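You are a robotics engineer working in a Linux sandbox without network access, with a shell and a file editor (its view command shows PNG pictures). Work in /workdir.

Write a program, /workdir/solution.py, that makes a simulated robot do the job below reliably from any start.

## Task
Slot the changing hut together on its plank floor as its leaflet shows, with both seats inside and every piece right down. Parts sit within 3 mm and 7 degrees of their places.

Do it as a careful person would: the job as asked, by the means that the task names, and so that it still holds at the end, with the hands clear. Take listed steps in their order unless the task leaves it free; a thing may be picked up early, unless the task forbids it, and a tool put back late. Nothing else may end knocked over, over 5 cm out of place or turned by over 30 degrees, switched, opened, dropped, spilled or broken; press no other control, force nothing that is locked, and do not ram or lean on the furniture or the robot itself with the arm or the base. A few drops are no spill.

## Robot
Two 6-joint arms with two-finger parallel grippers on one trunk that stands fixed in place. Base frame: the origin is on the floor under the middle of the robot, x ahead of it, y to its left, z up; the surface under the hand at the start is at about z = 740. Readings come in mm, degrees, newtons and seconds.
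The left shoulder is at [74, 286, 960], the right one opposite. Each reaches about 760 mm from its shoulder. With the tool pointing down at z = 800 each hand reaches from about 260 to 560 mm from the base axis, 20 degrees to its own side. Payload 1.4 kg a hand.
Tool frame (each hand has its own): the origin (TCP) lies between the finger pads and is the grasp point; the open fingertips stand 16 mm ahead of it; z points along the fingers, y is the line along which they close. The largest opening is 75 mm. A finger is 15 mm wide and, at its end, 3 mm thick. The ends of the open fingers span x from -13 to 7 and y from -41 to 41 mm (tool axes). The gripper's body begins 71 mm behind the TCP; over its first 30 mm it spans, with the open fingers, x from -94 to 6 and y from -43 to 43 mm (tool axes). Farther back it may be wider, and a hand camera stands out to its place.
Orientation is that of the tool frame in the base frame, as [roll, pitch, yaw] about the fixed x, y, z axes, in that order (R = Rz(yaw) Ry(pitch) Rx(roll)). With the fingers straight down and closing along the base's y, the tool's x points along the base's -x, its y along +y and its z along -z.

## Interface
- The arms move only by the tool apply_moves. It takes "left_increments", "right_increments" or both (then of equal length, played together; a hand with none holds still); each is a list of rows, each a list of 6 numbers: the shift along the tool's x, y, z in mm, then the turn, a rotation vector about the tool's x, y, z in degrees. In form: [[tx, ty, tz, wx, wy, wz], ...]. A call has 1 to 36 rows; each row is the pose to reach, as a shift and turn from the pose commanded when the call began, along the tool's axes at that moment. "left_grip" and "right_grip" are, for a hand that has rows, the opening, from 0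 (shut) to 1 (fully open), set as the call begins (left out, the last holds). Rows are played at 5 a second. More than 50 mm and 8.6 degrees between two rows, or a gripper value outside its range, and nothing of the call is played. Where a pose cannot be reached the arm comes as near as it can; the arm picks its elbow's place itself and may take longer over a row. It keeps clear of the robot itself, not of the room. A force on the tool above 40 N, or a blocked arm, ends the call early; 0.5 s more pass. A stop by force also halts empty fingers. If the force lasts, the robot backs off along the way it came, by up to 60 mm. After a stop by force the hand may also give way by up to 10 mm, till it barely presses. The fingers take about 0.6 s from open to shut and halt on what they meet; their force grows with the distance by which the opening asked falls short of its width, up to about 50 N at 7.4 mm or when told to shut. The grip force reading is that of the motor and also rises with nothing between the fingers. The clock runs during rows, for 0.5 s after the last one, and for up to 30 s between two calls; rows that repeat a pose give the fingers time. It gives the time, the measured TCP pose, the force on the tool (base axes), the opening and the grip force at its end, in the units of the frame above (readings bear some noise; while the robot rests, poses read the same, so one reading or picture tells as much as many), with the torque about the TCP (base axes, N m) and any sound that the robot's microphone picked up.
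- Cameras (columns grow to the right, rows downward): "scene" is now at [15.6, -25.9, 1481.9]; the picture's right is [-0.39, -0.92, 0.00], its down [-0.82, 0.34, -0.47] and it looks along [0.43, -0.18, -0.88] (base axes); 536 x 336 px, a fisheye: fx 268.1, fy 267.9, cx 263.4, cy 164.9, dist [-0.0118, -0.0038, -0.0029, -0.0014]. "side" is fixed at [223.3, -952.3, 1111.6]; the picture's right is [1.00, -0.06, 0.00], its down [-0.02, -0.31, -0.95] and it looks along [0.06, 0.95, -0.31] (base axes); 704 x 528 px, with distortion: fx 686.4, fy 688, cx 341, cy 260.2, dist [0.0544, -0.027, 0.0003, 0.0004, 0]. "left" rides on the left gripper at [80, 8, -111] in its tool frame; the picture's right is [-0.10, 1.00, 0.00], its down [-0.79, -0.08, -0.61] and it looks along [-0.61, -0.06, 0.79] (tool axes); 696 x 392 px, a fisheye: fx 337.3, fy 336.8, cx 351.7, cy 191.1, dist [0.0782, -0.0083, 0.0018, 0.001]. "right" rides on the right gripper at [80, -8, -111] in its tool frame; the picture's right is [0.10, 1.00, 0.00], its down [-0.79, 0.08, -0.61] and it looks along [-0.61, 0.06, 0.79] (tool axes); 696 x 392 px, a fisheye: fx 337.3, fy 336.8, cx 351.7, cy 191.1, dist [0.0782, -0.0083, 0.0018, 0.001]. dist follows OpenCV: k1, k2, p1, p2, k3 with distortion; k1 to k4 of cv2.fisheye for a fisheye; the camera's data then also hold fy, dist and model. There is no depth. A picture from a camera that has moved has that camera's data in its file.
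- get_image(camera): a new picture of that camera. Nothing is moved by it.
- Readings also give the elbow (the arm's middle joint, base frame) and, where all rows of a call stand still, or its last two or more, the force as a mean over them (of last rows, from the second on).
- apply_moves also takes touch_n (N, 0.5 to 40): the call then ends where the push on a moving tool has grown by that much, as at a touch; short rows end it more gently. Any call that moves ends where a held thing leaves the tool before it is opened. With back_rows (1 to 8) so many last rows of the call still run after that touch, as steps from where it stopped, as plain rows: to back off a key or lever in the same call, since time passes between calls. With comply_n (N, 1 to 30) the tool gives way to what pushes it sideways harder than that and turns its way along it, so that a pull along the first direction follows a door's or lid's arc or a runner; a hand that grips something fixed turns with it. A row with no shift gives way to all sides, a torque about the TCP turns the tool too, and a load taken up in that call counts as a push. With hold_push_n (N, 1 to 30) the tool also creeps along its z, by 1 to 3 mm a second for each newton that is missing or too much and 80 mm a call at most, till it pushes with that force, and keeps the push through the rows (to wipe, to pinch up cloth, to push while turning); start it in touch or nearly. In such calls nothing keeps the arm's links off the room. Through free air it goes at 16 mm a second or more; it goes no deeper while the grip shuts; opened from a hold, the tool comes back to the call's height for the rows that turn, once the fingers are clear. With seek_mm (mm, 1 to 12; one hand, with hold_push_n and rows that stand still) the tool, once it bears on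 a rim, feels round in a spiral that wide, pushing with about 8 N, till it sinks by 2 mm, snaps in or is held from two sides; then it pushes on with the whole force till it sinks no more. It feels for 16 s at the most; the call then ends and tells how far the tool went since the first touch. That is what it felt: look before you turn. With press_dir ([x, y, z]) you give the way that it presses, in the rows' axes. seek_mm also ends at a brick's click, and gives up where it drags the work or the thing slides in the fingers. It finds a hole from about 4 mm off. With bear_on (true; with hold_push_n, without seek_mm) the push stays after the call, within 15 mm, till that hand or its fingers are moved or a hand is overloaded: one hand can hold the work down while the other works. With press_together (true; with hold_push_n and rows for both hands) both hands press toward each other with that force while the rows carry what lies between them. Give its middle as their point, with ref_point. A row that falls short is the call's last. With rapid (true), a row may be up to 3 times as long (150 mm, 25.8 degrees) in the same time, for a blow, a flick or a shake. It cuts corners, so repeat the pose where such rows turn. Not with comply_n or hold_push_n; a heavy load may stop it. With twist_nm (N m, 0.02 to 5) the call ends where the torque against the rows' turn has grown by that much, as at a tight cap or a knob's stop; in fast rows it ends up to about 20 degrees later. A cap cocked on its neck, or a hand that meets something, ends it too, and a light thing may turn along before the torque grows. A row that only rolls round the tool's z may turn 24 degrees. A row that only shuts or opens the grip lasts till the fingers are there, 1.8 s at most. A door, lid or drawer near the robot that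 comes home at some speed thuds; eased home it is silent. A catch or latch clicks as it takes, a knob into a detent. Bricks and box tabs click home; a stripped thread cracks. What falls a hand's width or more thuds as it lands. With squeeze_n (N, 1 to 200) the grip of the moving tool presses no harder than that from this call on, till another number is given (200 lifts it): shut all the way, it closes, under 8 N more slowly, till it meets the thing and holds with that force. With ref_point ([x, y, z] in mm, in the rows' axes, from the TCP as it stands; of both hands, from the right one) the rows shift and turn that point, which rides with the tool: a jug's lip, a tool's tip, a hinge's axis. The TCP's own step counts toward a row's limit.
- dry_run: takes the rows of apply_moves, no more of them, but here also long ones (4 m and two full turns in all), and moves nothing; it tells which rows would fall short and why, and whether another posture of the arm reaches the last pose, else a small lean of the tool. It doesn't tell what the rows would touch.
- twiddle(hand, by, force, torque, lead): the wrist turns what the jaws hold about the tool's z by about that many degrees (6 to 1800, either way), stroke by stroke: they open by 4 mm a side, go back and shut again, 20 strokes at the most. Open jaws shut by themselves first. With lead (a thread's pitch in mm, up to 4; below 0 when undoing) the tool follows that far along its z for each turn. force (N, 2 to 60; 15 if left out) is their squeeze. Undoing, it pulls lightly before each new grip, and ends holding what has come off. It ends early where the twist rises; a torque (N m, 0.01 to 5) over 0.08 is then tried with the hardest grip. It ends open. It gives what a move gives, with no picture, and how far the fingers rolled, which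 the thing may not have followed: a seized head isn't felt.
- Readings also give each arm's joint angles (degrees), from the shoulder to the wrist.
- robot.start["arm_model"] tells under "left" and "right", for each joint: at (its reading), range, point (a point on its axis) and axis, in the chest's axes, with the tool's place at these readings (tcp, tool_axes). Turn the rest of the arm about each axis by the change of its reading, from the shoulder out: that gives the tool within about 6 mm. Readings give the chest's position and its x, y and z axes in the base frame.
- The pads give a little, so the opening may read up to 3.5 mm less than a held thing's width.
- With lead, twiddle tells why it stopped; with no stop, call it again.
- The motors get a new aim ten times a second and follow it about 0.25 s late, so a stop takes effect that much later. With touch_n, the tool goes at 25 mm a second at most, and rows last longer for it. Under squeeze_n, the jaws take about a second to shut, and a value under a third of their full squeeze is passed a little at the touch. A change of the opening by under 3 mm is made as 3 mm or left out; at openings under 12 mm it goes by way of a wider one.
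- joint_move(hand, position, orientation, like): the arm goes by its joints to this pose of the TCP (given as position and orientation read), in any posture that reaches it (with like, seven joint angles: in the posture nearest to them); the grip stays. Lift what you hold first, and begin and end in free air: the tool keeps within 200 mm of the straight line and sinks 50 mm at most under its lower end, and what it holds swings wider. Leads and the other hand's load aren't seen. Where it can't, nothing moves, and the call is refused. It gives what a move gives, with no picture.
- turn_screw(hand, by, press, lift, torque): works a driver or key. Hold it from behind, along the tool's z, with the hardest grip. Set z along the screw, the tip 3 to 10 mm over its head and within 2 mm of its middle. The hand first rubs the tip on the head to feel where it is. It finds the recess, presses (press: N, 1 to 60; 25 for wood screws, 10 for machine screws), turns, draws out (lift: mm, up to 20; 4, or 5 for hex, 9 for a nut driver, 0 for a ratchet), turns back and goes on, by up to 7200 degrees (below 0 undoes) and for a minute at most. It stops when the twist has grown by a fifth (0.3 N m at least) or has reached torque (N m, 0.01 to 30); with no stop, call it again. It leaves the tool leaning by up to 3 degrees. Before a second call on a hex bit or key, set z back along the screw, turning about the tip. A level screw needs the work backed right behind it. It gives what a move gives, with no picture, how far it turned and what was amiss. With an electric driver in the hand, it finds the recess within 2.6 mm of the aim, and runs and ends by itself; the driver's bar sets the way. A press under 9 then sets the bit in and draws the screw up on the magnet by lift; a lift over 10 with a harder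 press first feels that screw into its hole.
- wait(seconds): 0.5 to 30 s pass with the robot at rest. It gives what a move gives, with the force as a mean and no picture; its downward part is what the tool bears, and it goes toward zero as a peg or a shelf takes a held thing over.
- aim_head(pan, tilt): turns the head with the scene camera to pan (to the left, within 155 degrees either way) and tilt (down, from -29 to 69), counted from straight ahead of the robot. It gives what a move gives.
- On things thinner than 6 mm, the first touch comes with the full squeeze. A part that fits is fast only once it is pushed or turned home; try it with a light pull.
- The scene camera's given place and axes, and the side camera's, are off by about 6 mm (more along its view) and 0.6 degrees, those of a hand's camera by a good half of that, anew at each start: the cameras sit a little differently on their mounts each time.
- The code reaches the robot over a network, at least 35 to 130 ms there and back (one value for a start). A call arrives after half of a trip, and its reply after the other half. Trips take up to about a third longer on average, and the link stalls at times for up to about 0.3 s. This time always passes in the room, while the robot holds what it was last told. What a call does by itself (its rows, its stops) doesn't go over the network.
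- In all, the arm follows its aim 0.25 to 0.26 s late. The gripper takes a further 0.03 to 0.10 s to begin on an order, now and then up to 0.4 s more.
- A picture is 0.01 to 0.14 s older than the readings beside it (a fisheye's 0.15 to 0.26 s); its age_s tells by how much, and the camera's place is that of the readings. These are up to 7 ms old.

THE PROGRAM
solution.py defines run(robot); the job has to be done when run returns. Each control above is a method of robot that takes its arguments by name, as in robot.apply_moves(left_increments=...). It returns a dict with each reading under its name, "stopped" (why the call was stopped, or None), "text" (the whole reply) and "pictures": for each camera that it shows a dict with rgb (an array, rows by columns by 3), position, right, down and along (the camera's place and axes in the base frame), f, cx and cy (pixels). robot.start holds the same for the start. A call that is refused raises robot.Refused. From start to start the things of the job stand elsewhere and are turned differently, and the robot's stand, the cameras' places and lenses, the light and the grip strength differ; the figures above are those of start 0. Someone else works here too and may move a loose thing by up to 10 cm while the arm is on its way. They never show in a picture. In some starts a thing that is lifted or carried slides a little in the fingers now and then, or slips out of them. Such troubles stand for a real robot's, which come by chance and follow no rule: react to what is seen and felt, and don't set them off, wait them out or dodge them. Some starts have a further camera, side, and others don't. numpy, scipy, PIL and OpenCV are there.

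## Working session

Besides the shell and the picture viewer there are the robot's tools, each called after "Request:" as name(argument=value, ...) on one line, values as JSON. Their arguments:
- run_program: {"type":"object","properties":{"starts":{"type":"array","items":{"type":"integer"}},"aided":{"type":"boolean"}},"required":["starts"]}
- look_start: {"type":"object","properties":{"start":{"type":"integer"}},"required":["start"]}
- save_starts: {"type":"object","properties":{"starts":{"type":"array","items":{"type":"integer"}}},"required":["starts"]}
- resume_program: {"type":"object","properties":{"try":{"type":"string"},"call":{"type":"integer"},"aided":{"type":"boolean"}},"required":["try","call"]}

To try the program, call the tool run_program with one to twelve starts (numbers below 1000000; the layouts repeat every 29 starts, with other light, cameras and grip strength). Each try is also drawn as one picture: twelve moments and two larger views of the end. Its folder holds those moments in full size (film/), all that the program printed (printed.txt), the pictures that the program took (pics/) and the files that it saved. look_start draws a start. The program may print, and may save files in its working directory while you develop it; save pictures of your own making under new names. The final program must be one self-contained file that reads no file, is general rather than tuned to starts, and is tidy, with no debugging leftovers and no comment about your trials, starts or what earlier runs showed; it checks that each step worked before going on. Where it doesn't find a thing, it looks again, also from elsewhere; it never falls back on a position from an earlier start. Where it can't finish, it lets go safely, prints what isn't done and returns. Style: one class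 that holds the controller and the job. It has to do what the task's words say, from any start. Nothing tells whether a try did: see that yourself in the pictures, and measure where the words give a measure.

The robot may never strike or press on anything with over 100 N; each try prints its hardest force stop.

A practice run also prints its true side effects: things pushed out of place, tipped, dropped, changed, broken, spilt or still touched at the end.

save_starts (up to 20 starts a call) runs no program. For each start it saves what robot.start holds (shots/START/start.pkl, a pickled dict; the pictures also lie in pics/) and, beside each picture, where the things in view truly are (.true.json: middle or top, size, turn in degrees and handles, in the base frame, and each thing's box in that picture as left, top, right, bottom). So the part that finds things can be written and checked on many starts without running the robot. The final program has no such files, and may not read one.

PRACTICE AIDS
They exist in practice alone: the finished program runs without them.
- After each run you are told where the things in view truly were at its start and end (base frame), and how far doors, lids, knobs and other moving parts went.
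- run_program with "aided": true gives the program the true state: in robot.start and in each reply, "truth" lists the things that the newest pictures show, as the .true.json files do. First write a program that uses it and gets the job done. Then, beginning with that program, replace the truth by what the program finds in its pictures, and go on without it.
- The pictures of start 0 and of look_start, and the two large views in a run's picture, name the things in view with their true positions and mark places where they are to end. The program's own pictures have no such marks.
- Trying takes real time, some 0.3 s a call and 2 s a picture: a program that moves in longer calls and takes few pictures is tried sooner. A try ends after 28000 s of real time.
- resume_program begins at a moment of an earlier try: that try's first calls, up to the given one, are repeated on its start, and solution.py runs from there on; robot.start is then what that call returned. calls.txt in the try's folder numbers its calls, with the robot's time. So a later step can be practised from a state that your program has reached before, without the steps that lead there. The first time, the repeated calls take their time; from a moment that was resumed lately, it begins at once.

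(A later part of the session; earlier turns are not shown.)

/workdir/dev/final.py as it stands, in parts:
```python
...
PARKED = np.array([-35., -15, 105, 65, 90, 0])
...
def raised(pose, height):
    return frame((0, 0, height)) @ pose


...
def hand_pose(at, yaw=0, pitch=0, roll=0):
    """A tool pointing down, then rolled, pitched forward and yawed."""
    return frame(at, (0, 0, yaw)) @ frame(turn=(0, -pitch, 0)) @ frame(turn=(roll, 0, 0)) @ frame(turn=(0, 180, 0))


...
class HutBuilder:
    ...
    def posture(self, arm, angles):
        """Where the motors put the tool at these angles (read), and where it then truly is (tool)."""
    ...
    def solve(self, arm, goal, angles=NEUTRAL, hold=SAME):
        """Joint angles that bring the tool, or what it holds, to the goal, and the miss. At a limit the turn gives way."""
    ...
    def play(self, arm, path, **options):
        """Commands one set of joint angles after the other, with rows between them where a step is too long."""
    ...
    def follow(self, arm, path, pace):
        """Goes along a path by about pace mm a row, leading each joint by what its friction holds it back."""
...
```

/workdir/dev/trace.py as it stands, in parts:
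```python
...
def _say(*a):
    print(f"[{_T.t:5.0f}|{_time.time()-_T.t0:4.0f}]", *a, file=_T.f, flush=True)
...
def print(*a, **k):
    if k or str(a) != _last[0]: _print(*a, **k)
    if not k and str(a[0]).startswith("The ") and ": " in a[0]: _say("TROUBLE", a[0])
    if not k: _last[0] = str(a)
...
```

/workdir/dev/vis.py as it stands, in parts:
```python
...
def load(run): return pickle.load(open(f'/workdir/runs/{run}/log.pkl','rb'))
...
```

```bash
cd /workdir; cat dev/src/25_seeing.py dev/src/90_run.py; cat dev/trace.py dev/build.sh
```

```text
    # -------------------------------------------------------------- seeing

    def picture(self, camera):
        return self.view_of(camera, self.robot.get_image(camera=camera)["pictures"][camera])

    def find_board(self):
        """Finds the work board in the head's picture. The robot's own beam shows how the camera truly sits."""
        for pan, tilt, turn in (0, 69, 6), (-15, 62, 12), (15, 62, 18):
            self.robot.aim_head(pan=pan, tilt=tilt)
            view = self.picture("scene")
            results = []
            for yaw, x, y in product((0, -turn, turn), (360, 440, 520), (-120, -30, 60)):
                view.pose = view.reading
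                board, floor = (body(thing.shape, flat(x, y, 762, yaw), 1) for thing in (self.board, self.floor))
                beam = body(self.beam.shape, SAME, 0, True)
                scene = [(view, [board, floor, beam])]
                self.fit(scene, [self.unknown(board.pose, (20, 20, 2, .2, .2, 1.5), board, floor)], True, (5, 3))
                beam.weight = .5
                self.fit(scene, [self.unknown(board.pose, (15, 15, 1, .1, .1, 1), board, floor),
                                 self.unknown(view.pose, (5, 5, 7, .5, .5, .5), view)], False, (8, 4, 3))
                results.append((self.share([board, floor]), board.pose))
            score, pose = max(results, key=lambda result: result[0])
            if score > .45:
                self.base = self.beam.pose = inv(pose)
                for arm in self.arms:
                    arm.doubt = arm.doubt + np.diag(np.square([0] * 18 + [7] * 3 + [.5] * 3 + [0] * 6))
                    self.update(arm)
                return
        raise Trouble("the work board is not to be seen")

    @staticmethod
    def share(bodies):
        """The share of these bodies' edges that the last fit has found."""
        return sum(b.score * b.count for b in bodies) / max(sum(b.count for b in bodies), 1)

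    def find_camera(self, arm):
        """Finds how a hand's camera sits, from the open fingers in its picture."""
        view = self.picture(arm.name)
        view.pose = arm.mount
        hand = self.hand(SAME, arm.gap)
        for finger in hand[:2]:
            finger.weight = 1
        self.fit([(view, hand)], [self.unknown(SAME, (3, 3, 3, .05, .05, .05), view)], True, (6, 3))
        if min(finger.score for finger in hand[:2]) > .55:
            arm.mount, arm.mounted = view.pose, True

    def look(self, arms, part=None, spread=None, improve=True):
        """Takes a picture with each of these hands, and finds where the hands and, within spread, the piece truly are.

        Gives the views. A piece that is not recognised keeps its pose and no longer counts as seen.
        """
        views = [self.picture(arm.name) for arm in arms]
        hands = {arm.name: self.hand(arm.tool, arm.gap) for arm in self.arms}
        parts = [p for p in self.parts if p.pose is not None]
        bodies = [self.board, self.beam] + parts + [b for hand in hands.values() for b in hand]
        floor = self.floor.pose

        def weigh(scenery, chosen):
            self.board.weight = scenery
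            for p in parts:
                p.masks = p is part or not p.seen or self.holder(p) is not None
                p.weight = chosen * (p is part) if p.masks else scenery * (.01 if p.loose else p.trust)

        places = []
        for arm, view in zip(arms, views):
            weigh(1, 0)
            places.append(self.find_hand(arm, view, bodies, hands[arm.name]))
            for p in parts:
                if places[-1].found and (p.loose or p is self.floor) and p.count > 50 and p.score < .3:
                    p.seen = False
        if part:
            self.find_piece(part, spread, [(view, bodies) for view in views], dict(zip((a.name for a in arms), places)), weigh)
        for arm, view, place in zip(arms, views, places):
            view.found = place.found
            if part and part.seen and arm.part is part:
                arm.hold = inv(place.pose) @ part.pose
            if place.found or part and part.seen:
                self.learn(arm, place.pose, improve and place.found)
            self.update(arm)
        self.carry_along(floor, part)
        self.lost = any(place.lost for place in places)
        return views

    def find_hand(self, arm, view, bodies, hand):
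        """Moves a hand, with its camera and its piece, till the scene lies on its picture. The floor may have slid."""
        view.pose = arm.tool @ arm.mount
        moves = [view] + hand + [arm.part] * bool(arm.part)
        things, firm = moves + [self.floor], [b for b in bodies if b.weight >= 1]
        before = [thing.pose for thing in things]
        own = np.kron(np.eye(2), arm.tool[:3, :3])
        spread = np.linalg.cholesky(own.T @ self.spread(arm) @ own)
        best = Record(pose=arm.tool, left=spread, moves=moves, found=False, worth=.55, poses=before)
        for scale, slide in (1, .3), (2.5, .3), (1.5, 4):
            place = self.unknown(arm.tool, scale * spread, *moves)
            floor = self.unknown(self.floor.pose, (slide, slide, 0, 0, 0, slide / 4), self.floor)
            self.fit([(view, bodies)], [place, floor], True, (6, 3) if norm(spread[:3]) < 5 else (8, 4, 3))
            vars(place).update(found=True, worth=self.share(firm) - .02 * (scale + slide - 1.3),
                               poses=[thing.pose for thing in things])
            if place.worth > best.worth and sum(b.count for b in firm) > 60:
                best = place
            for thing, pose in zip(things, before):
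                thing.pose = pose
            if best is place and all(b.score > .6 for b in firm if b.count > 40):
                break
        for thing, pose in zip(things, best.poses):
            thing.pose = pose
        best.lost = not best.found and sum(b.count for b in firm) > 120
        return best

    def find_piece(self, part, spread, scenes, places, weigh):
        """Moves a piece till it lies on the pictures: at first alone, then together with the hands."""
        before, holder = part.pose, self.holder(part)
        for scenery in 0, 1:
            weigh(scenery, 1)
            shift = self.unknown(places[holder.name].pose if holder else part.pose, spread, part)
            hands = [self.unknown(p.pose, p.left * (1 + 3 * scenery * p.found), *p.moves) for p in places.values()]
            self.fit(scenes, [shift] + hands, not scenery, (4, 3) if scenery else (7,))
            for place, moved in zip(places.values(), hands):
                place.pose = moved.pose
        part.seen = bool(part.score > .5 and part.count > 12)
        if not part.seen:
            part.pose = before

    def on_floor(self, pose):
        return (np.abs(inv(self.floor.pose) @ pose)[:2, 3] < (95, 110)).all()

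    def carry_along(self, before, fitted):
        """Moves what is on the plank floor as the floor has moved, and the places on a piece as that piece has."""
        after, self.floor.pose = self.floor.pose, before
        shift = after @ inv(before)
        for part in self.steps:
            if part is not fitted and not part.loose and not self.holder(part) and self.on_floor(part.pose):
                part.pose = shift @ part.pose
            for place in filter(self.on_floor, part.goals + sum(part.stops, [])):
                place[:] = shift @ place
                if part.host and not part.host.loose:
                    place[:3, 3] = apply(part.host.pose, (0, 0, 48.5))
        self.floor.pose = after

    def patches(self, view, colour):
        """The pixels whose hue is nearer to this colour than to any other of the scene."""
        palette = np.array([colour] + [c for c in PALETTE if c != colour], float)
        shades = self.tones((palette[:, None, None] * np.array([1, .7, .45])[:, None, None]).reshape(-1, 1, 3), .01)
        grey = np.abs(view.drawing - np.array(GREY)).max(2) < 3
        cast = np.median(view.tones[grey], 0) - self.tones(np.array([[GREY]]), 1)[0, 0] if grey.sum() > 500 else 0
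        hues = (view.tones - cast)[..., 1:]
        nearest = np.argmin([((hues - shade) ** 2).sum(2) for shade in shades[:, 0, 1:]], 0)
        return cv2.morphologyEx((nearest < 3).astype("u1"), cv2.MORPH_OPEN, np.ones((2, 2)))

    def ground(self, x, y):
        tops = [top for x0, x1, y0, y1, _, top, _ in GROUND if x0 < x < x1 and y0 < y < y1]
        return 0 if self.on_floor(flat(x, y, 0)) else max(tops)

    def spot(self, part, arm, view):
        """Looks for a loose piece among the patches of its colour, trying each way that it may lie."""
        mask = self.patches(view, part.colour)
        others = [self.board, self.beam] + [p for p in self.parts if p.seen]
        others = [body(b.shape, b.pose) for b in others] + self.hand(arm.tool, arm.gap)
        twins = [(p.shape, p.pose) for p in self.parts if p.colour == part.colour and p.seen]
        known = cv2.dilate((self.render(view.lens, view.pose, twins)[2][::2, ::2] >= 0).astype("u1"), np.ones((15, 15)))
        count, labels, stats, _ = cv2.connectedComponentsWithStats(cv2.dilate(mask * (1 - known), np.ones((7, 7))))
        painted_on = part.shape.rims[np.repeat((part.shape.colours == part.colour).all(1), np.diff(part.shape.starts))]
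        best, most = None, .3
        for label in 1 + np.argsort(-stats[1:, cv2.CC_STAT_AREA])[:8]:
            patch = (labels == label) & (mask > 0)
            if patch.sum() < 60:
                continue
            rays = unproject(view.lens, np.argwhere(patch)[:, ::-1]) @ view.pose[:3, :3].T
            for lie in part.lies:
                level = apply(lie, painted_on).mean(0)
                points = view.pose[:3, 3] + rays * (level[2] - 18 - view.pose[2, 3]) / rays[:, 2:]
                x, y, _ = points.mean(0)
                if not (-300 < x < 200 and -480 < y < 480):
                    continue
                long = np.linalg.eigh(np.cov(points[:, :2].T))[1][:, 1]
                pose = flat(x, y, self.ground(x, y), np.degrees(np.arctan2(long[1], long[0]))) @ frame(-level * (1, 1, 0))
                guess = body(part.shape, pose @ lie, 1)
                size = np.ptp(part.skin[:, 0])
                for spread in (size / 7, size / 7, 2, .1, .1, 6), (2, 2, 2, .5, .5, 2):
                    self.fit([(view, others + [guess])], [self.unknown(guess.pose @ inv(lie), spread, guess)], True, (5, 3))
                drawn = self.patches(Record(tones=self.tones(view.drawing, .6), drawing=view.drawing), part.colour)
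                drawn = (drawn > known) & (cv2.dilate(patch.astype("u1"), np.ones((41, 41))) > 0)
                worth = guess.score * (guess.count > 20) * (drawn & patch).sum() / (drawn | patch).sum()
                if worth > most:
                    best, most = guess.pose, worth
        if best is not None:
            part.pose, part.seen, part.loose = best, True, True

    def survey(self):
        """Finds each piece whose place is not known."""
        for part in self.parts:
            if not part.seen and not self.holder(part):
                self.find(part)

    def find(self, part):
        """Looks for a piece where it was last, then from one lookout after the other, and notes what else turns up."""
        left, right = self.arms
        spots = [(right, -110, -200), (right, -150, -360), (right, -140, -60), (right, -20, -330), (left, -120, 120),
                 (right, 40, -120), (left, 0, 260), (right, -170, -250), (right, -100, -420)]
        spots = [(arm, np.array([x, y, -16])) for arm, x, y in spots] * bool(part.lies)
        if part.pose is not None:
            middle = apply(part.pose, part.skin.mean(0))
            spots = [(arm, middle) for arm in (self.arms if middle[1] > 0 else (right, left))] + spots
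        spread = (30, 30, .1, .1, .1, 6) if part is self.floor else (3, 3, 2, 2, 2, 3)
        for yaws, (arm, point) in product(([0, 30, -30], [70, -70, 50, -50]), spots):
            angles = None if arm.part else next(self.lookouts(arm, point, yaws, (-10, 5, 20, 35)), None)
            if angles is None:
                continue
            self.fingers(arm, 75)
            self.travel(arm, angles)
            view, = self.look([arm], None if part.pose is None else part, spread)
            for missing in self.steps:
                if view.found and missing.lies and not missing.seen and not self.holder(missing):
                    self.spot(missing, arm, view)
            if part.seen:
                return
        raise Trouble(f"the {part.name} is not to be seen")

def run(robot):
    HutBuilder(robot).build()

# ---- development tracing
import time as _time, pickle as _pickle, copy as _copy, traceback as _tb
np.set_printoptions(precision=1, suppress=True, linewidth=200, floatmode="fixed")
_T = Record(f=None, log=[], t=0, t0=_time.time(), truth=None, pics=[], depth=0)
def _say(*a):
    print(f"[{_T.t:5.0f}|{_time.time()-_T.t0:4.0f}]", *a, file=_T.f, flush=True)
class _Robot:
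    def __init__(s, r): s.r = r; s.start = r.start; s.Refused = r.Refused; s.n = 0
    def __getattr__(s, name):
        def call(**k):
            r = getattr(s.r, name)(**k); s.n += 1
            _T.t = r.get("time", _T.t)
            if r.get("truth"): _T.truth = r["truth"]
            if name == "get_image":
                p = r["pictures"][k["camera"]]
                _T.pics.append(({a: b for a, b in p.items() if a != "rgb"}, cv2.imencode(".png", p["rgb"])[1] if not hasattr(s.r, "mock") else cv2.imencode(".jpg", p["rgb"])[1]))
            else:
                _T.last = r
                _T.log.append(dict(kind="call", n=s.n, name=name, args=k, r={a: b for a, b in r.items() if a not in ("pictures", "truth", "text")}))
                if r.get("stopped") or "out of reach" in r["text"] or "sound" in r["text"]:
                    _say("  !!", s.n, r.get("stopped"), [x for x in r["text"].split("\n") if "reach" in x or "sound" in x])
            return r
        return call
_AK = ("angles", "aim", "gap", "errors", "doubt", "rest_error", "seen", "mount", "hold", "tool")
def _state(b):
    return dict(base=b.base, parts=[(p.pose, p.loose, p.seen, [g.copy() for g in p.goals]) for p in b.parts],
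                arms=[dict({k: getattr(a, k) for k in _AK}, part=[i for i, p in enumerate(b.parts) if p is a.part]) for a in b.arms])
def _wrap(name, after=None, before=None):
    f = getattr(HutBuilder, name)
    def g(self, *a, **k):
        x = before(self, *a, **k) if before else None
        r = f(self, *a, **k)
        if after: after(self, r, x, *a, **k)
        return r
    setattr(HutBuilder, name, g)
def _ang(T):
    yaw, p, r = Rotation.from_matrix(T[:3, :3] @ np.diag([-1, 1, -1])).as_euler("ZYX", degrees=True)
    return f"{T[:3,3]} y{yaw:.0f} p{-p:.0f} r{r:.0f}"
def _b_look(b, arms, part=None, spread=None, improve=True):
    _T.log.append(dict(kind="look", n=b.robot.n, pic=len(_T.pics), state=_state(b), arms=[a.name for a in arms], spread=spread, improve=improve,
                       part=[i for i, p in enumerate(b.parts) if p is part]))
    _T.scores = []
    return [a.tool for a in arms], part and part.pose, [a.hold for a in arms], len(_T.log) - 1
def _a_look(b, views, x, arms, part=None, spread=None, improve=True):
    s = f"  look#{x[3]} c{b.robot.n} " + " ".join(f"{a.name[0]}{'' if v.found else '?'} {sc} {six(inv(t) @ a.tool)}" for a, v, t, sc in zip(arms, views, x[0], _T.scores))
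    if part:
        s += f" | {part.score:.2f}/{part.count}"
        held = [(a, h) for a, h in zip(arms, x[2]) if a.part is part]
        s += f" inhand {six(held[0][0].hold @ inv(held[0][1]))}" if held else f" moved {six(inv(x[1]) @ part.pose)}"
        if getattr(_T, "move", None): s += f" togoal {six(inv(_T.move.goal) @ part.pose)}"
    _say(s)
_wrap("look", _a_look, _b_look)
_wrap("find_hand", lambda b, r, x, *a: _T.scores.append(f"{b.board.score:.2f}/{b.board.count},{b.floor.score:.2f}/{b.floor.count}" + (f",R{b.parts[-2].score:.2f}/{b.parts[-2].count}" if b.parts[-2].weight >= 1 else "")))
def _a_plan(b, m, x, part):
    _T.move = m
    _say(f"PLAN c{b.robot.n} {part.name} {m.arm.name} final={any(m.goal is g for g in part.goals)} cost {m.grip.cost:.1f} w{m.grip.width} from {_ang(part.pose @ m.grip.pose)} to {_ang(m.goal @ m.grip.pose)} ({_time.time()-x:.1f}s)")
_wrap("plan", _a_plan, lambda *a: _time.time())
_wrap("way_to_watch", lambda b, r, x, m: _say("  vantage", r and _ang(b.posture(b.other(m.arm), r[-1]).tool), f"({_time.time()-x:.1f}s)"), lambda *a: _time.time())
_wrap("route", lambda b, r, x, arm, q, *o: o or _say(f"  route {arm.name} ->", _ang(b.posture(arm, q).tool), r and f"top {max(b.posture(arm, a).tool[2,3] for a in r):.0f}", f"({_time.time()-x:.1f}s)"), lambda *a: _time.time())
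def _a_move(tag):
    def f(b, r, x, arm, *a):
        s = f"    {tag} c{b.robot.n} e{arm.angles[2]:.0f} off {difference(b.posture(arm, arm.aim).tool, arm.tool)[:3]} F {np.array(_T.last[arm.name + '_wrist_force'])}"
        if arm.part: s += f" togoal {six(inv(_T.move.goal) @ arm.part.pose)}"
        _say(s)
    return f
_wrap("shake", _a_move("shake"))
_wrap("glide", _a_move("glide"))
_wrap("fingers", lambda b, r, x, arm, gap, **k: gap == 0 and _say(f"  shut c{b.robot.n} gap {arm.gap}"))
_wrap("find_board", lambda b, r, x: _say("floor", six(inv(b.base))))
_wrap("find_camera", lambda b, r, x, arm: _say("mount", arm.name, arm.mounted, arm.mount[:3, 3]))
_wrap("spot", lambda b, r, x, part, arm, view: _say("  spot", part.name, part.seen and six(part.pose)))
_wrap("put", None, lambda b, m: setattr(_T, "move", m))
_wrap("find", None, lambda b, part: _say("FIND", part.name))
_wrap("opening", lambda b, r, x, *a: _say("    opening", r))
def _dev_build(b):
    install = b.install
    def go(part):
        t = _T.t
        if b.sits(part) or hasattr(part, 'hopeless'): return
        try: install(part); _say("DONE", part.name, round(_T.t - t), "floor", six(b.floor.pose))
        except Trouble as e:
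            _say("FAILED", part.name); print("FAILED", part.name)
            part.hopeless = True
            if any(a.part for a in b.arms): raise
    b.install = go
    b.build()
_print, _last = print, [None]
def print(*a, **k):
    if k or str(a) != _last[0]: _print(*a, **k)
    if not k and str(a[0]).startswith("The ") and ": " in a[0]: _say("TROUBLE", a[0])
    if not k: _last[0] = str(a)
def run(robot):
    _T.f = open("trace.txt", "w")
    b = HutBuilder(_Robot(robot))
    try:
        (globals().get("dev_run") or _dev_build)(b)
    finally:
        import resource; _say("END rss", resource.getrusage(resource.RUSAGE_SELF).ru_maxrss // 1024)
        _pickle.dump(dict(log=_T.log, pics=_T.pics, start={k: v for k, v in robot.start.items()}, end=_state(b)), open("log.pkl", "wb"))
_wrap("grasp", None, lambda b, m: (setattr(_T, "move", m), hasattr(m, "goal") or (setattr(m, "goal", m.source), _say("PULL", _ang(m.source @ m.grip.pose)))))
_wrap("get_bearings", None, lambda b: _say("BEARINGS"))
_wrap("centre", None, lambda b, *a: _say("  centre"))
#!/bin/sh
# build.sh [dev]: concatenates the sources
cd /workdir
cat dev/src/*.py > dev/final.py
if [ "$1" = dev ]; then cat dev/final.py dev/trace.py $2 > solution.py; elif [ "$1" = final ]; then cp dev/final.py solution.py; fi
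```

```bash
cd /workdir; cat > dev/e10.py <<'EOF'

def dev_run(b):
    np.set_printoptions(precision=2, suppress=True, linewidth=200, floatmode="fixed")
    for arm in b.arms:
        b.follow(arm, list(np.linspace(arm.aim, PARKED, 20)), 28)
    left, right = b.arms
    for arm, at, yaw, pitch in ((left, (480, -30, 950), -90, 50), (right, (540, -30, 950), 20, 30), (right, (380, -100, 930), 0, 10)):
        goal = b.base @ hand_pose(at, yaw, pitch)
        q, miss = b.solve(arm, goal)
        up = b.solve(arm, raised(goal, 60), q)[0]
        b.follow(arm, list(np.linspace(arm.aim, up, 20)) + [q], 28)
        _say(arm.name, at, "q", q, "miss", miss, "fric", b.posture(arm, q).friction)
        for step, n in ((2, 5), (0, 3), (.2, 2), (.2, 2), (.1, 2), (.05, 2), (.05, 2), (-3, 6), (-.2, 2), (-.2, 2), (-.1, 2), (-.05, 2), (-.05, 2), (0, 10), (2.5, 1), (.3, 1), (.1, 1), (-2.5, 1), (-.3, 1), (-.1, 1)):
            before = arm.angles
            b.play(arm, list(np.linspace(arm.aim, arm.aim + step, n + 1)[1:]))
            _say(f"  step {step:5.2f}/{n} moved", arm.angles - before, "trail", arm.aim - arm.angles)
        b.follow(arm, [arm.aim] + list(np.linspace(up, PARKED, 20)), 28)
EOF
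dev/build.sh dev dev/e10.py; python3 -c "
import pickle
s=pickle.load(open('shots/0/start.pkl','rb'))
print(s['arm_model']['left']['range'], s['arm_model']['right']['range'])"
```

```text
[[-148.0, 173.0], [-88.0, 118.0], [0.0, 0.0], [2.0, 175.0], [-88.0, 88.0], [2.0, 178.0], [-118.0, 118.0]] [[-148.0, 173.0], [-88.0, 118.0], [0.0, 0.0], [2.0, 175.0], [-88.0, 88.0], [2.0, 178.0], [-118.0, 118.0]]
```

Request:
run_program(starts=[0,34])

```text
start 0: the program ran to its end; ended at 111 s after 68 calls; force stops 0; side effects: none; picture: runs/019_start0/film.png
truly, at the start (base frame, mm): cabin seat middle [229.0, -201.0, 760.0], turned -138.0 degrees; cabin seat middle [215.0, -405.0, 760.0], turned -90.0 degrees; striped gable middle [420.0, 40.0, 809.0], turned 0.0 degrees; striped gable middle [420.0, 90.0, 809.0], turned 0.0 degrees; striped gable middle [420.0, 140.0, 809.0], turned 0.0 degrees; plain cabin wall middle [475.0, -375.0, 787.0], turned -90.0 degrees; doorway wall middle [428.0, -375.0, 787.0], turned -90.0 degrees; pink cabin door middle [305.0, 40.0, 783.0], turned 0.0 degrees; purple cabin door middle [305.0, 90.0, 783.0], turned 0.0 degrees; picket fence middle [225.0, 50.0, 772.0], turned -90.0 degrees; picket fence middle [225.0, 140.0, 772.0], turned -90.0 degrees; cabin roof middle [322.0, -375.0, 776.0], turned -90.0 degrees; pennant flag middle [305.0, 175.0, 779.0], turned 90.0 degrees; hut work board middle [340.0, -130.0, 750.0], turned -90.0 degrees; plank floor middle [360.0, -130.0, 754.0], turned -90.0 degrees; changing hut leaflet middle [660.0, -63.0, 873.0], turned -83.0 degrees
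truly, at the end (base frame, mm): cabin seat middle [229.0, -201.0, 760.0], turned -138.0 degrees; cabin seat middle [215.0, -405.0, 760.0], turned -90.0 degrees; striped gable middle [420.0, 40.0, 809.0], turned 0.0 degrees; striped gable middle [420.0, 90.0, 809.0], turned 0.0 degrees; striped gable middle [420.0, 140.0, 809.0], turned 0.0 degrees; plain cabin wall middle [475.0, -375.0, 787.0], turned -90.0 degrees; doorway wall middle [428.0, -375.0, 787.0], turned -90.0 degrees; pink cabin door middle [305.0, 40.0, 783.0], turned 0.0 degrees; purple cabin door middle [305.0, 90.0, 783.0], turned 0.0 degrees; picket fence middle [225.0, 50.0, 772.0], turned -90.0 degrees; picket fence middle [225.0, 140.0, 772.0], turned -90.0 degrees; cabin roof middle [322.0, -375.0, 776.0], turned -90.0 degrees; pennant flag middle [305.0, 175.0, 779.0], turned 90.0 degrees; tower staircase middle [475.0, -650.0, 775.0], turned -90.0 degrees; slide tower middle [475.0, -730.0, 781.0], turned -90.0 degrees; plank floor middle [360.0, -130.0, 754.0], turned -90.0 degrees

start 34: the program ran to its end; ended at 113 s after 68 calls; force stops 0; side effects: none; picture: runs/019_start34/film.png
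truly, at the start (base frame, mm): cabin seat middle [219.0, -224.0, 760.0], turned -148.0 degrees; cabin seat middle [215.0, -405.0, 760.0], turned -90.0 degrees; striped gable middle [420.0, 40.0, 809.0], turned 0.0 degrees; striped gable middle [420.0, 90.0, 809.0], turned 0.0 degrees; striped gable middle [420.0, 140.0, 809.0], turned 0.0 degrees; plain cabin wall middle [475.0, -375.0, 787.0], turned -90.0 degrees; doorway wall middle [428.0, -375.0, 787.0], turned -90.0 degrees; pink cabin door middle [305.0, 40.0, 783.0], turned 0.0 degrees; purple cabin door middle [305.0, 90.0, 783.0], turned 0.0 degrees; picket fence middle [225.0, 50.0, 772.0], turned -90.0 degrees; picket fence middle [225.0, 140.0, 772.0], turned -90.0 degrees; cabin roof middle [322.0, -375.0, 776.0], turned -90.0 degrees; pennant flag middle [305.0, 175.0, 779.0], turned 90.0 degrees; plank floor middle [360.0, -130.0, 754.0], turned -90.0 degrees; hut work board middle [340.0, -130.0, 750.0], turned -90.0 degrees; changing hut leaflet middle [667.0, -202.0, 873.0], turned -79.0 degrees
truly, at the end (base frame, mm): cabin seat middle [219.0, -224.0, 760.0], turned -148.0 degrees; cabin seat middle [215.0, -405.0, 760.0], turned -90.0 degrees; striped gable middle [420.0, 40.0, 809.0], turned 0.0 degrees; striped gable middle [420.0, 90.0, 809.0], turned 0.0 degrees; striped gable middle [420.0, 140.0, 809.0], turned 0.0 degrees; plain cabin wall middle [475.0, -375.0, 787.0], turned -90.0 degrees; doorway wall middle [428.0, -375.0, 787.0], turned -90.0 degrees; pink cabin door middle [305.0, 40.0, 783.0], turned 0.0 degrees; purple cabin door middle [305.0, 90.0, 783.0], turned 0.0 degrees; picket fence middle [225.0, 50.0, 772.0], turned -90.0 degrees; picket fence middle [225.0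, 140.0, 772.0], turned -90.0 degrees; cabin roof middle [322.0, -375.0, 776.0], turned -90.0 degrees; pennant flag middle [305.0, 175.0, 779.0], turned 90.0 degrees; tower staircase middle [475.0, -650.0, 775.0], turned -90.0 degrees; plank floor middle [360.0, -130.0, 754.0], turned -90.0 degrees; slide tower middle [475.0, -730.0, 781.0], turned -90.0 degrees
```

```bash
cd /workdir; cut -c13- runs/019_start0/trace.txt; cut -c13- runs/019_start34/trace.txt | head -22
```

```text
 left (480, -30, 950) q [ 28.79  40.16  65.18  44.80  47.83 -49.47] miss [ 0.00 -0.00  0.00  0.00  0.00 -0.00] fric [0.45 1.56 0.90 0.93 0.80 0.74]
   step  2.00/5 moved [1.81 0.16 1.26 0.85 1.02 1.02] trail [0.23 1.23 0.78 0.58 0.54 0.72]
   step  0.00/3 moved [ 0.00  0.02  0.01  0.03  0.06 -0.02] trail [0.22 1.21 0.77 0.55 0.47 0.73]
   step  0.20/2 moved [0.10 0.30 0.03 0.16 0.25 0.32] trail [0.32 1.11 0.95 0.58 0.42 0.62]
   step  0.20/2 moved [ 0.24 -0.01  1.13  0.02  0.22  0.47] trail [0.28 1.32 0.02 0.76 0.40 0.35]
   step  0.10/2 moved [-0.00  0.03 -0.04  0.21 -0.03  0.01] trail [0.38 1.39 0.16 0.65 0.53 0.44]
   step  0.05/2 moved [ 0.01  0.01  0.07 -0.05  0.00 -0.01] trail [0.43 1.43 0.14 0.75 0.58 0.50]
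   step  0.05/2 moved [ 0.01  0.01 -0.01  0.03  0.02 -0.01] trail [0.46 1.47 0.20 0.77 0.61 0.55]
   step -3.00/6 moved [-2.11 -0.11 -1.79 -1.72 -1.21 -1.58] trail [-0.43 -1.42 -1.01 -0.51 -1.19 -0.87]
   step -0.20/2 moved [-0.13  0.01 -0.49 -0.22 -0.29 -0.22] trail [-0.50 -1.63 -0.72 -0.49 -1.10 -0.85]
   step -0.20/2 moved [-0.36 -0.15  0.02 -0.39 -0.31 -0.37] trail [-0.34 -1.68 -0.94 -0.30 -0.99 -0.68]
   step -0.10/2 moved [-0.12 -0.01 -0.02  0.00 -0.23 -0.08] trail [-0.32 -1.77 -1.01 -0.40 -0.85 -0.69]
   step -0.05/2 moved [-0.02 -0.03 -0.50 -0.01 -0.06 -0.01] trail [-0.36 -1.79 -0.56 -0.44 -0.84 -0.73]
   step -0.05/2 moved [-0.24 -0.15 -0.06 -0.15 -0.25 -0.13] trail [-0.16 -1.70 -0.55 -0.34 -0.65 -0.65]
   step  0.00/10 moved [-0.02 -0.08  0.01  0.02 -0.00 -0.22] trail [-0.14 -1.62 -0.57 -0.35 -0.65 -0.43]
   step  2.50/1 moved [2.08 0.16 1.30 1.72 0.84 1.16] trail [0.27 0.72 0.63 0.42 1.01 0.91]
   step  0.30/1 moved [0.13 0.03 0.45 0.15 0.46 0.37] trail [0.44 0.99 0.48 0.58 0.85 0.84]
   step  0.10/1 moved [0.22 0.13 0.01 0.41 0.32 0.30] trail [0.32 0.96 0.57 0.26 0.63 0.64]
   step -2.50/1 moved [-2.00 -0.07 -1.88 -0.92 -0.83 -1.39] trail [-0.18 -1.47 -0.05 -1.32 -1.04 -0.47]
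   step -0.30/1 moved [-0.17 -0.05 -0.05 -0.42 -0.38 -0.21] trail [-0.31 -1.72 -0.30 -1.20 -0.96 -0.56]
   step -0.10/1 moved [-0.14 -0.02  0.02 -0.58 -0.28 -0.06] trail [-0.27 -1.80 -0.42 -0.72 -0.78 -0.60]
 right (540, -30, 950) q [30.20 50.21 41.78 58.40 95.08  8.86] miss [ 0.00  0.00  0.00 -0.00  0.00 -0.00] fric [0.45 1.67 0.90 0.93 0.80 0.74]
   step  2.00/5 moved [1.64 1.73 1.21 0.50 1.65 1.45] trail [0.22 1.53 0.09 1.10 0.65 0.62]
   step  0.00/3 moved [ 0.03 -0.01  0.11 -0.01  0.17  0.11] trail [ 0.19  1.54 -0.01  1.10  0.48  0.50]
   step  0.20/2 moved [-0.01 -0.03  0.28  0.00 -0.03  0.01] trail [ 0.40  1.76 -0.09  1.30  0.71  0.70]
   step  0.20/2 moved [ 0.24  0.48 -0.07  0.40  0.14  0.15] trail [0.37 1.49 0.18 1.10 0.78 0.74]
   step  0.10/2 moved [0.08 0.05 0.60 0.12 0.09 0.07] trail [ 0.38  1.54 -0.32  1.08  0.79  0.77]
   step  0.05/2 moved [ 0.06 -0.06  0.25  0.02  0.13 -0.01] trail [ 0.37  1.65 -0.53  1.10  0.71  0.83]
   step  0.05/2 moved [ 0.01  0.42 -0.13  0.30  0.00  0.03] trail [ 0.41  1.28 -0.34  0.85  0.76  0.85]
   step -3.00/6 moved [-2.28 -0.01 -2.22 -1.57 -1.41 -1.39] trail [-0.31 -1.71 -1.12 -0.58 -0.83 -0.76]
   step -0.20/2 moved [-0.16  0.12 -1.93  0.11 -0.36 -0.29] trail [-0.36 -2.04  0.61 -0.89 -0.68 -0.67]
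   step -0.20/2 moved [-0.25 -0.18  0.32 -0.17 -0.11 -0.02] trail [-0.31 -2.05  0.09 -0.92 -0.77 -0.85]
   step -0.10/2 moved [-0.04  0.41 -1.40  0.38 -0.05 -0.10] trail [-0.37 -2.57  1.39 -1.40 -0.81 -0.85]
   step -0.05/2 moved [-0.08 -0.05  0.03  0.01 -0.08 -0.08] trail [-0.34 -2.56  1.32 -1.46 -0.79 -0.82]
   step -0.05/2 moved [-0.09 -1.17  1.45 -1.01 -0.42 -0.44] trail [-0.30 -1.45 -0.18 -0.50 -0.42 -0.43]
   step  0.00/10 moved [-0.02 -0.04  0.03 -0.02  0.01 -0.01] trail [-0.28 -1.41 -0.21 -0.48 -0.42 -0.41]
   step  2.50/1 moved [ 2.05 -0.22  1.36  1.57  1.17  1.22] trail [0.16 1.31 0.93 0.45 0.90 0.86]
   step  0.30/1 moved [0.13 0.08 0.67 0.57 0.52 0.59] trail [0.34 1.53 0.56 0.19 0.68 0.57]
   step  0.10/1 moved [ 0.06 -0.08  0.26 -0.14  0.03  0.13] trail [0.37 1.71 0.40 0.42 0.76 0.54]
   step -2.50/1 moved [-1.99  0.90 -2.41 -0.02 -0.83 -1.10] trail [-0.14 -1.68  0.31 -2.05 -0.92 -0.86]
   step -0.30/1 moved [-0.11 -0.33  0.25 -1.10 -0.26 -0.43] trail [-0.33 -1.65 -0.24 -1.25 -0.96 -0.72]
   step -0.10/1 moved [-0.12  0.04 -0.08 -0.31 -0.44 -0.07] trail [-0.31 -1.79 -0.26 -1.04 -0.62 -0.75]
 right (380, -100, 930) q [30.89 24.10 85.66 61.63 95.12 30.51] miss [ 0.00  0.00  0.00 -0.00  0.00 -0.00] fric [0.45 1.29 0.90 0.79 0.80 0.74]
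   step  2.00/5 moved [1.65 1.44 1.43 1.22 1.61 1.83] trail [0.30 0.83 0.95 0.42 0.83 0.80]
   step  0.00/3 moved [-0.01 -0.00  0.03  0.01  0.01  0.09] trail [0.31 0.83 0.92 0.41 0.82 0.71]
   step  0.20/2 moved [ 0.23 -0.04  0.52 -0.01  0.31  0.34] trail [0.28 1.07 0.60 0.63 0.71 0.57]
   step  0.20/2 moved [0.03 0.27 0.14 0.18 0.05 0.19] trail [0.45 1.00 0.66 0.65 0.87 0.59]
   step  0.10/2 moved [0.23 0.20 0.23 0.27 0.25 0.04] trail [0.32 0.90 0.54 0.48 0.72 0.65]
   step  0.05/2 moved [0.01 0.02 0.01 0.01 0.03 0.06] trail [0.36 0.93 0.57 0.53 0.74 0.64]
   step  0.05/2 moved [ 0.05  0.00  0.02  0.01 -0.00  0.18] trail [0.36 0.97 0.60 0.57 0.80 0.51]
   step -3.00/6 moved [-2.34 -0.83 -1.43 -1.84 -1.54 -1.98] trail [-0.30 -1.20 -0.97 -0.59 -0.66 -0.51]
   step -0.20/2 moved [-0.18  0.00 -0.46 -0.34 -0.12 -0.12] trail [-0.32 -1.40 -0.71 -0.45 -0.75 -0.59]
   step -0.20/2 moved [-0.04 -0.10 -0.36  0.04 -0.15 -0.09] trail [-0.48 -1.50 -0.55 -0.69 -0.79 -0.70]
   step -0.10/2 moved [-0.36  0.03 -0.22 -0.06 -0.24 -0.39] trail [-0.22 -1.63 -0.43 -0.73 -0.66 -0.41]
   step -0.05/2 moved [-0.03 -0.25  0.03 -0.12 -0.17 -0.03] trail [-0.24 -1.43 -0.51 -0.66 -0.53 -0.43]
   step -0.05/2 moved [-0.05  0.04 -0.10  0.07 -0.02 -0.07] trail [-0.24 -1.51 -0.46 -0.78 -0.57 -0.41]
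   step  0.00/10 moved [-0.01 -0.04 -0.03 -0.03 -0.01 -0.01] trail [-0.22 -1.48 -0.42 -0.74 -0.55 -0.40]
   step  2.50/1 moved [ 2.09 -0.10  2.11  0.63  1.13  1.10] trail [ 0.18  1.12 -0.03  1.12  0.82  1.00]
   step  0.30/1 moved [0.07 0.01 0.27 0.35 0.41 0.46] trail [ 0.41  1.41 -0.01  1.08  0.71  0.84]
   step  0.10/1 moved [ 0.02  0.44 -0.07  0.54 -0.00  0.14] trail [0.49 1.07 0.16 0.63 0.81 0.80]
   step -2.50/1 moved [-1.66  0.11 -2.21 -0.60 -0.71 -0.78] trail [-0.34 -1.53 -0.13 -1.26 -0.98 -0.92]
   step -0.30/1 moved [-0.26 -0.01 -0.29 -0.20 -0.47 -0.40] trail [-0.38 -1.83 -0.15 -1.37 -0.81 -0.81]
   step -0.10/1 moved [-0.00 -0.15  0.00 -0.30 -0.05 -0.12] trail [-0.48 -1.78 -0.25 -1.16 -0.86 -0.79]
 END rss 232
 left (480, -30, 950) q [ 28.81  40.19  65.10  44.83  47.84 -49.46] miss [ 0.00 -0.00  0.00  0.00  0.00 -0.00] fric [0.45 1.57 0.90 0.93 0.80 0.74]
   step  2.00/5 moved [1.60 0.16 1.33 0.79 0.78 1.02] trail [0.51 1.57 0.19 1.03 0.83 0.61]
   step  0.00/3 moved [0.01 0.03 0.00 0.08 0.02 0.09] trail [0.50 1.55 0.19 0.95 0.81 0.53]
   step  0.20/2 moved [0.23 0.43 0.17 0.31 0.25 0.07] trail [0.47 1.31 0.22 0.84 0.76 0.66]
   step  0.20/2 moved [0.23 0.36 0.18 0.62 0.21 0.23] trail [0.44 1.15 0.24 0.42 0.75 0.63]
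   step  0.10/2 moved [0.17 0.10 0.00 0.07 0.10 0.05] trail [0.37 1.15 0.33 0.45 0.75 0.68]
   step  0.05/2 moved [ 0.03 -0.02  0.42  0.01  0.21  0.15] trail [ 0.39  1.22 -0.03  0.49  0.58  0.59]
   step  0.05/2 moved [0.06 0.02 0.02 0.01 0.20 0.11] trail [0.38 1.25 0.00 0.53 0.43 0.53]
   step -3.00/6 moved [-2.14 -0.33 -1.29 -2.19 -1.41 -1.58] trail [-0.48 -1.42 -1.71 -0.28 -1.16 -0.89]
   step -0.20/2 moved [-0.26 -0.23 -0.22 -0.29 -0.59 -0.30] trail [-0.42 -1.39 -1.69 -0.19 -0.77 -0.79]
   step -0.20/2 moved [-0.13 -0.01 -1.12  0.05 -0.11 -0.55] trail [-0.49 -1.58 -0.76 -0.43 -0.85 -0.44]
   step -0.10/2 moved [-0.15 -0.48 -0.29 -0.49 -0.17 -0.05] trail [-0.43 -1.19 -0.57 -0.04 -0.78 -0.49]
   step -0.05/2 moved [-0.01  0.00 -0.02 -0.01  0.00  0.00] trail [-0.48 -1.24 -0.60 -0.08 -0.83 -0.54]
   step -0.05/2 moved [-0.01 -0.01 -0.01  0.00 -0.00 -0.00] trail [-0.51 -1.29 -0.65 -0.14 -0.88 -0.59]
   step  0.00/10 moved [-0.06 -0.07 -0.03  0.05  0.02  0.00] trail [-0.46 -1.22 -0.62 -0.19 -0.90 -0.59]
   step  2.50/1 moved [1.57 0.05 2.26 0.90 0.65 1.19] trail [ 0.47  1.23 -0.38  1.41  0.95  0.72]
   step  0.30/1 moved [0.35 0.02 0.28 0.47 0.78 0.51] trail [ 0.42  1.51 -0.36  1.25  0.47  0.51]
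   step  0.10/1 moved [ 0.10  0.04  0.05  0.61  0.02 -0.01] trail [ 0.42  1.57 -0.31  0.73  0.55  0.62]
   step -2.50/1 moved [-1.84 -0.06 -1.79 -0.85 -0.86 -1.13] trail [-0.24 -0.87 -1.03 -0.91 -1.09 -0.75]
   step -0.30/1 moved [-0.06  0.00 -0.43 -0.24 -0.43 -0.51] trail [-0.48 -1.18 -0.89 -0.97 -0.95 -0.55]
   step -0.10/1 moved [-0.14  0.02 -0.63 -0.03 -0.29 -0.19] trail [-0.45 -1.30 -0.37 -1.04 -0.76 -0.46]
 right (540, -30, 950) q [30.18 50.21 41.78 58.41 95.07  8.84] miss [ 0.00  0.00  0.00 -0.00  0.00 -0.00] fric [0.45 1.67 0.90 0.93 0.80 0.74]
```

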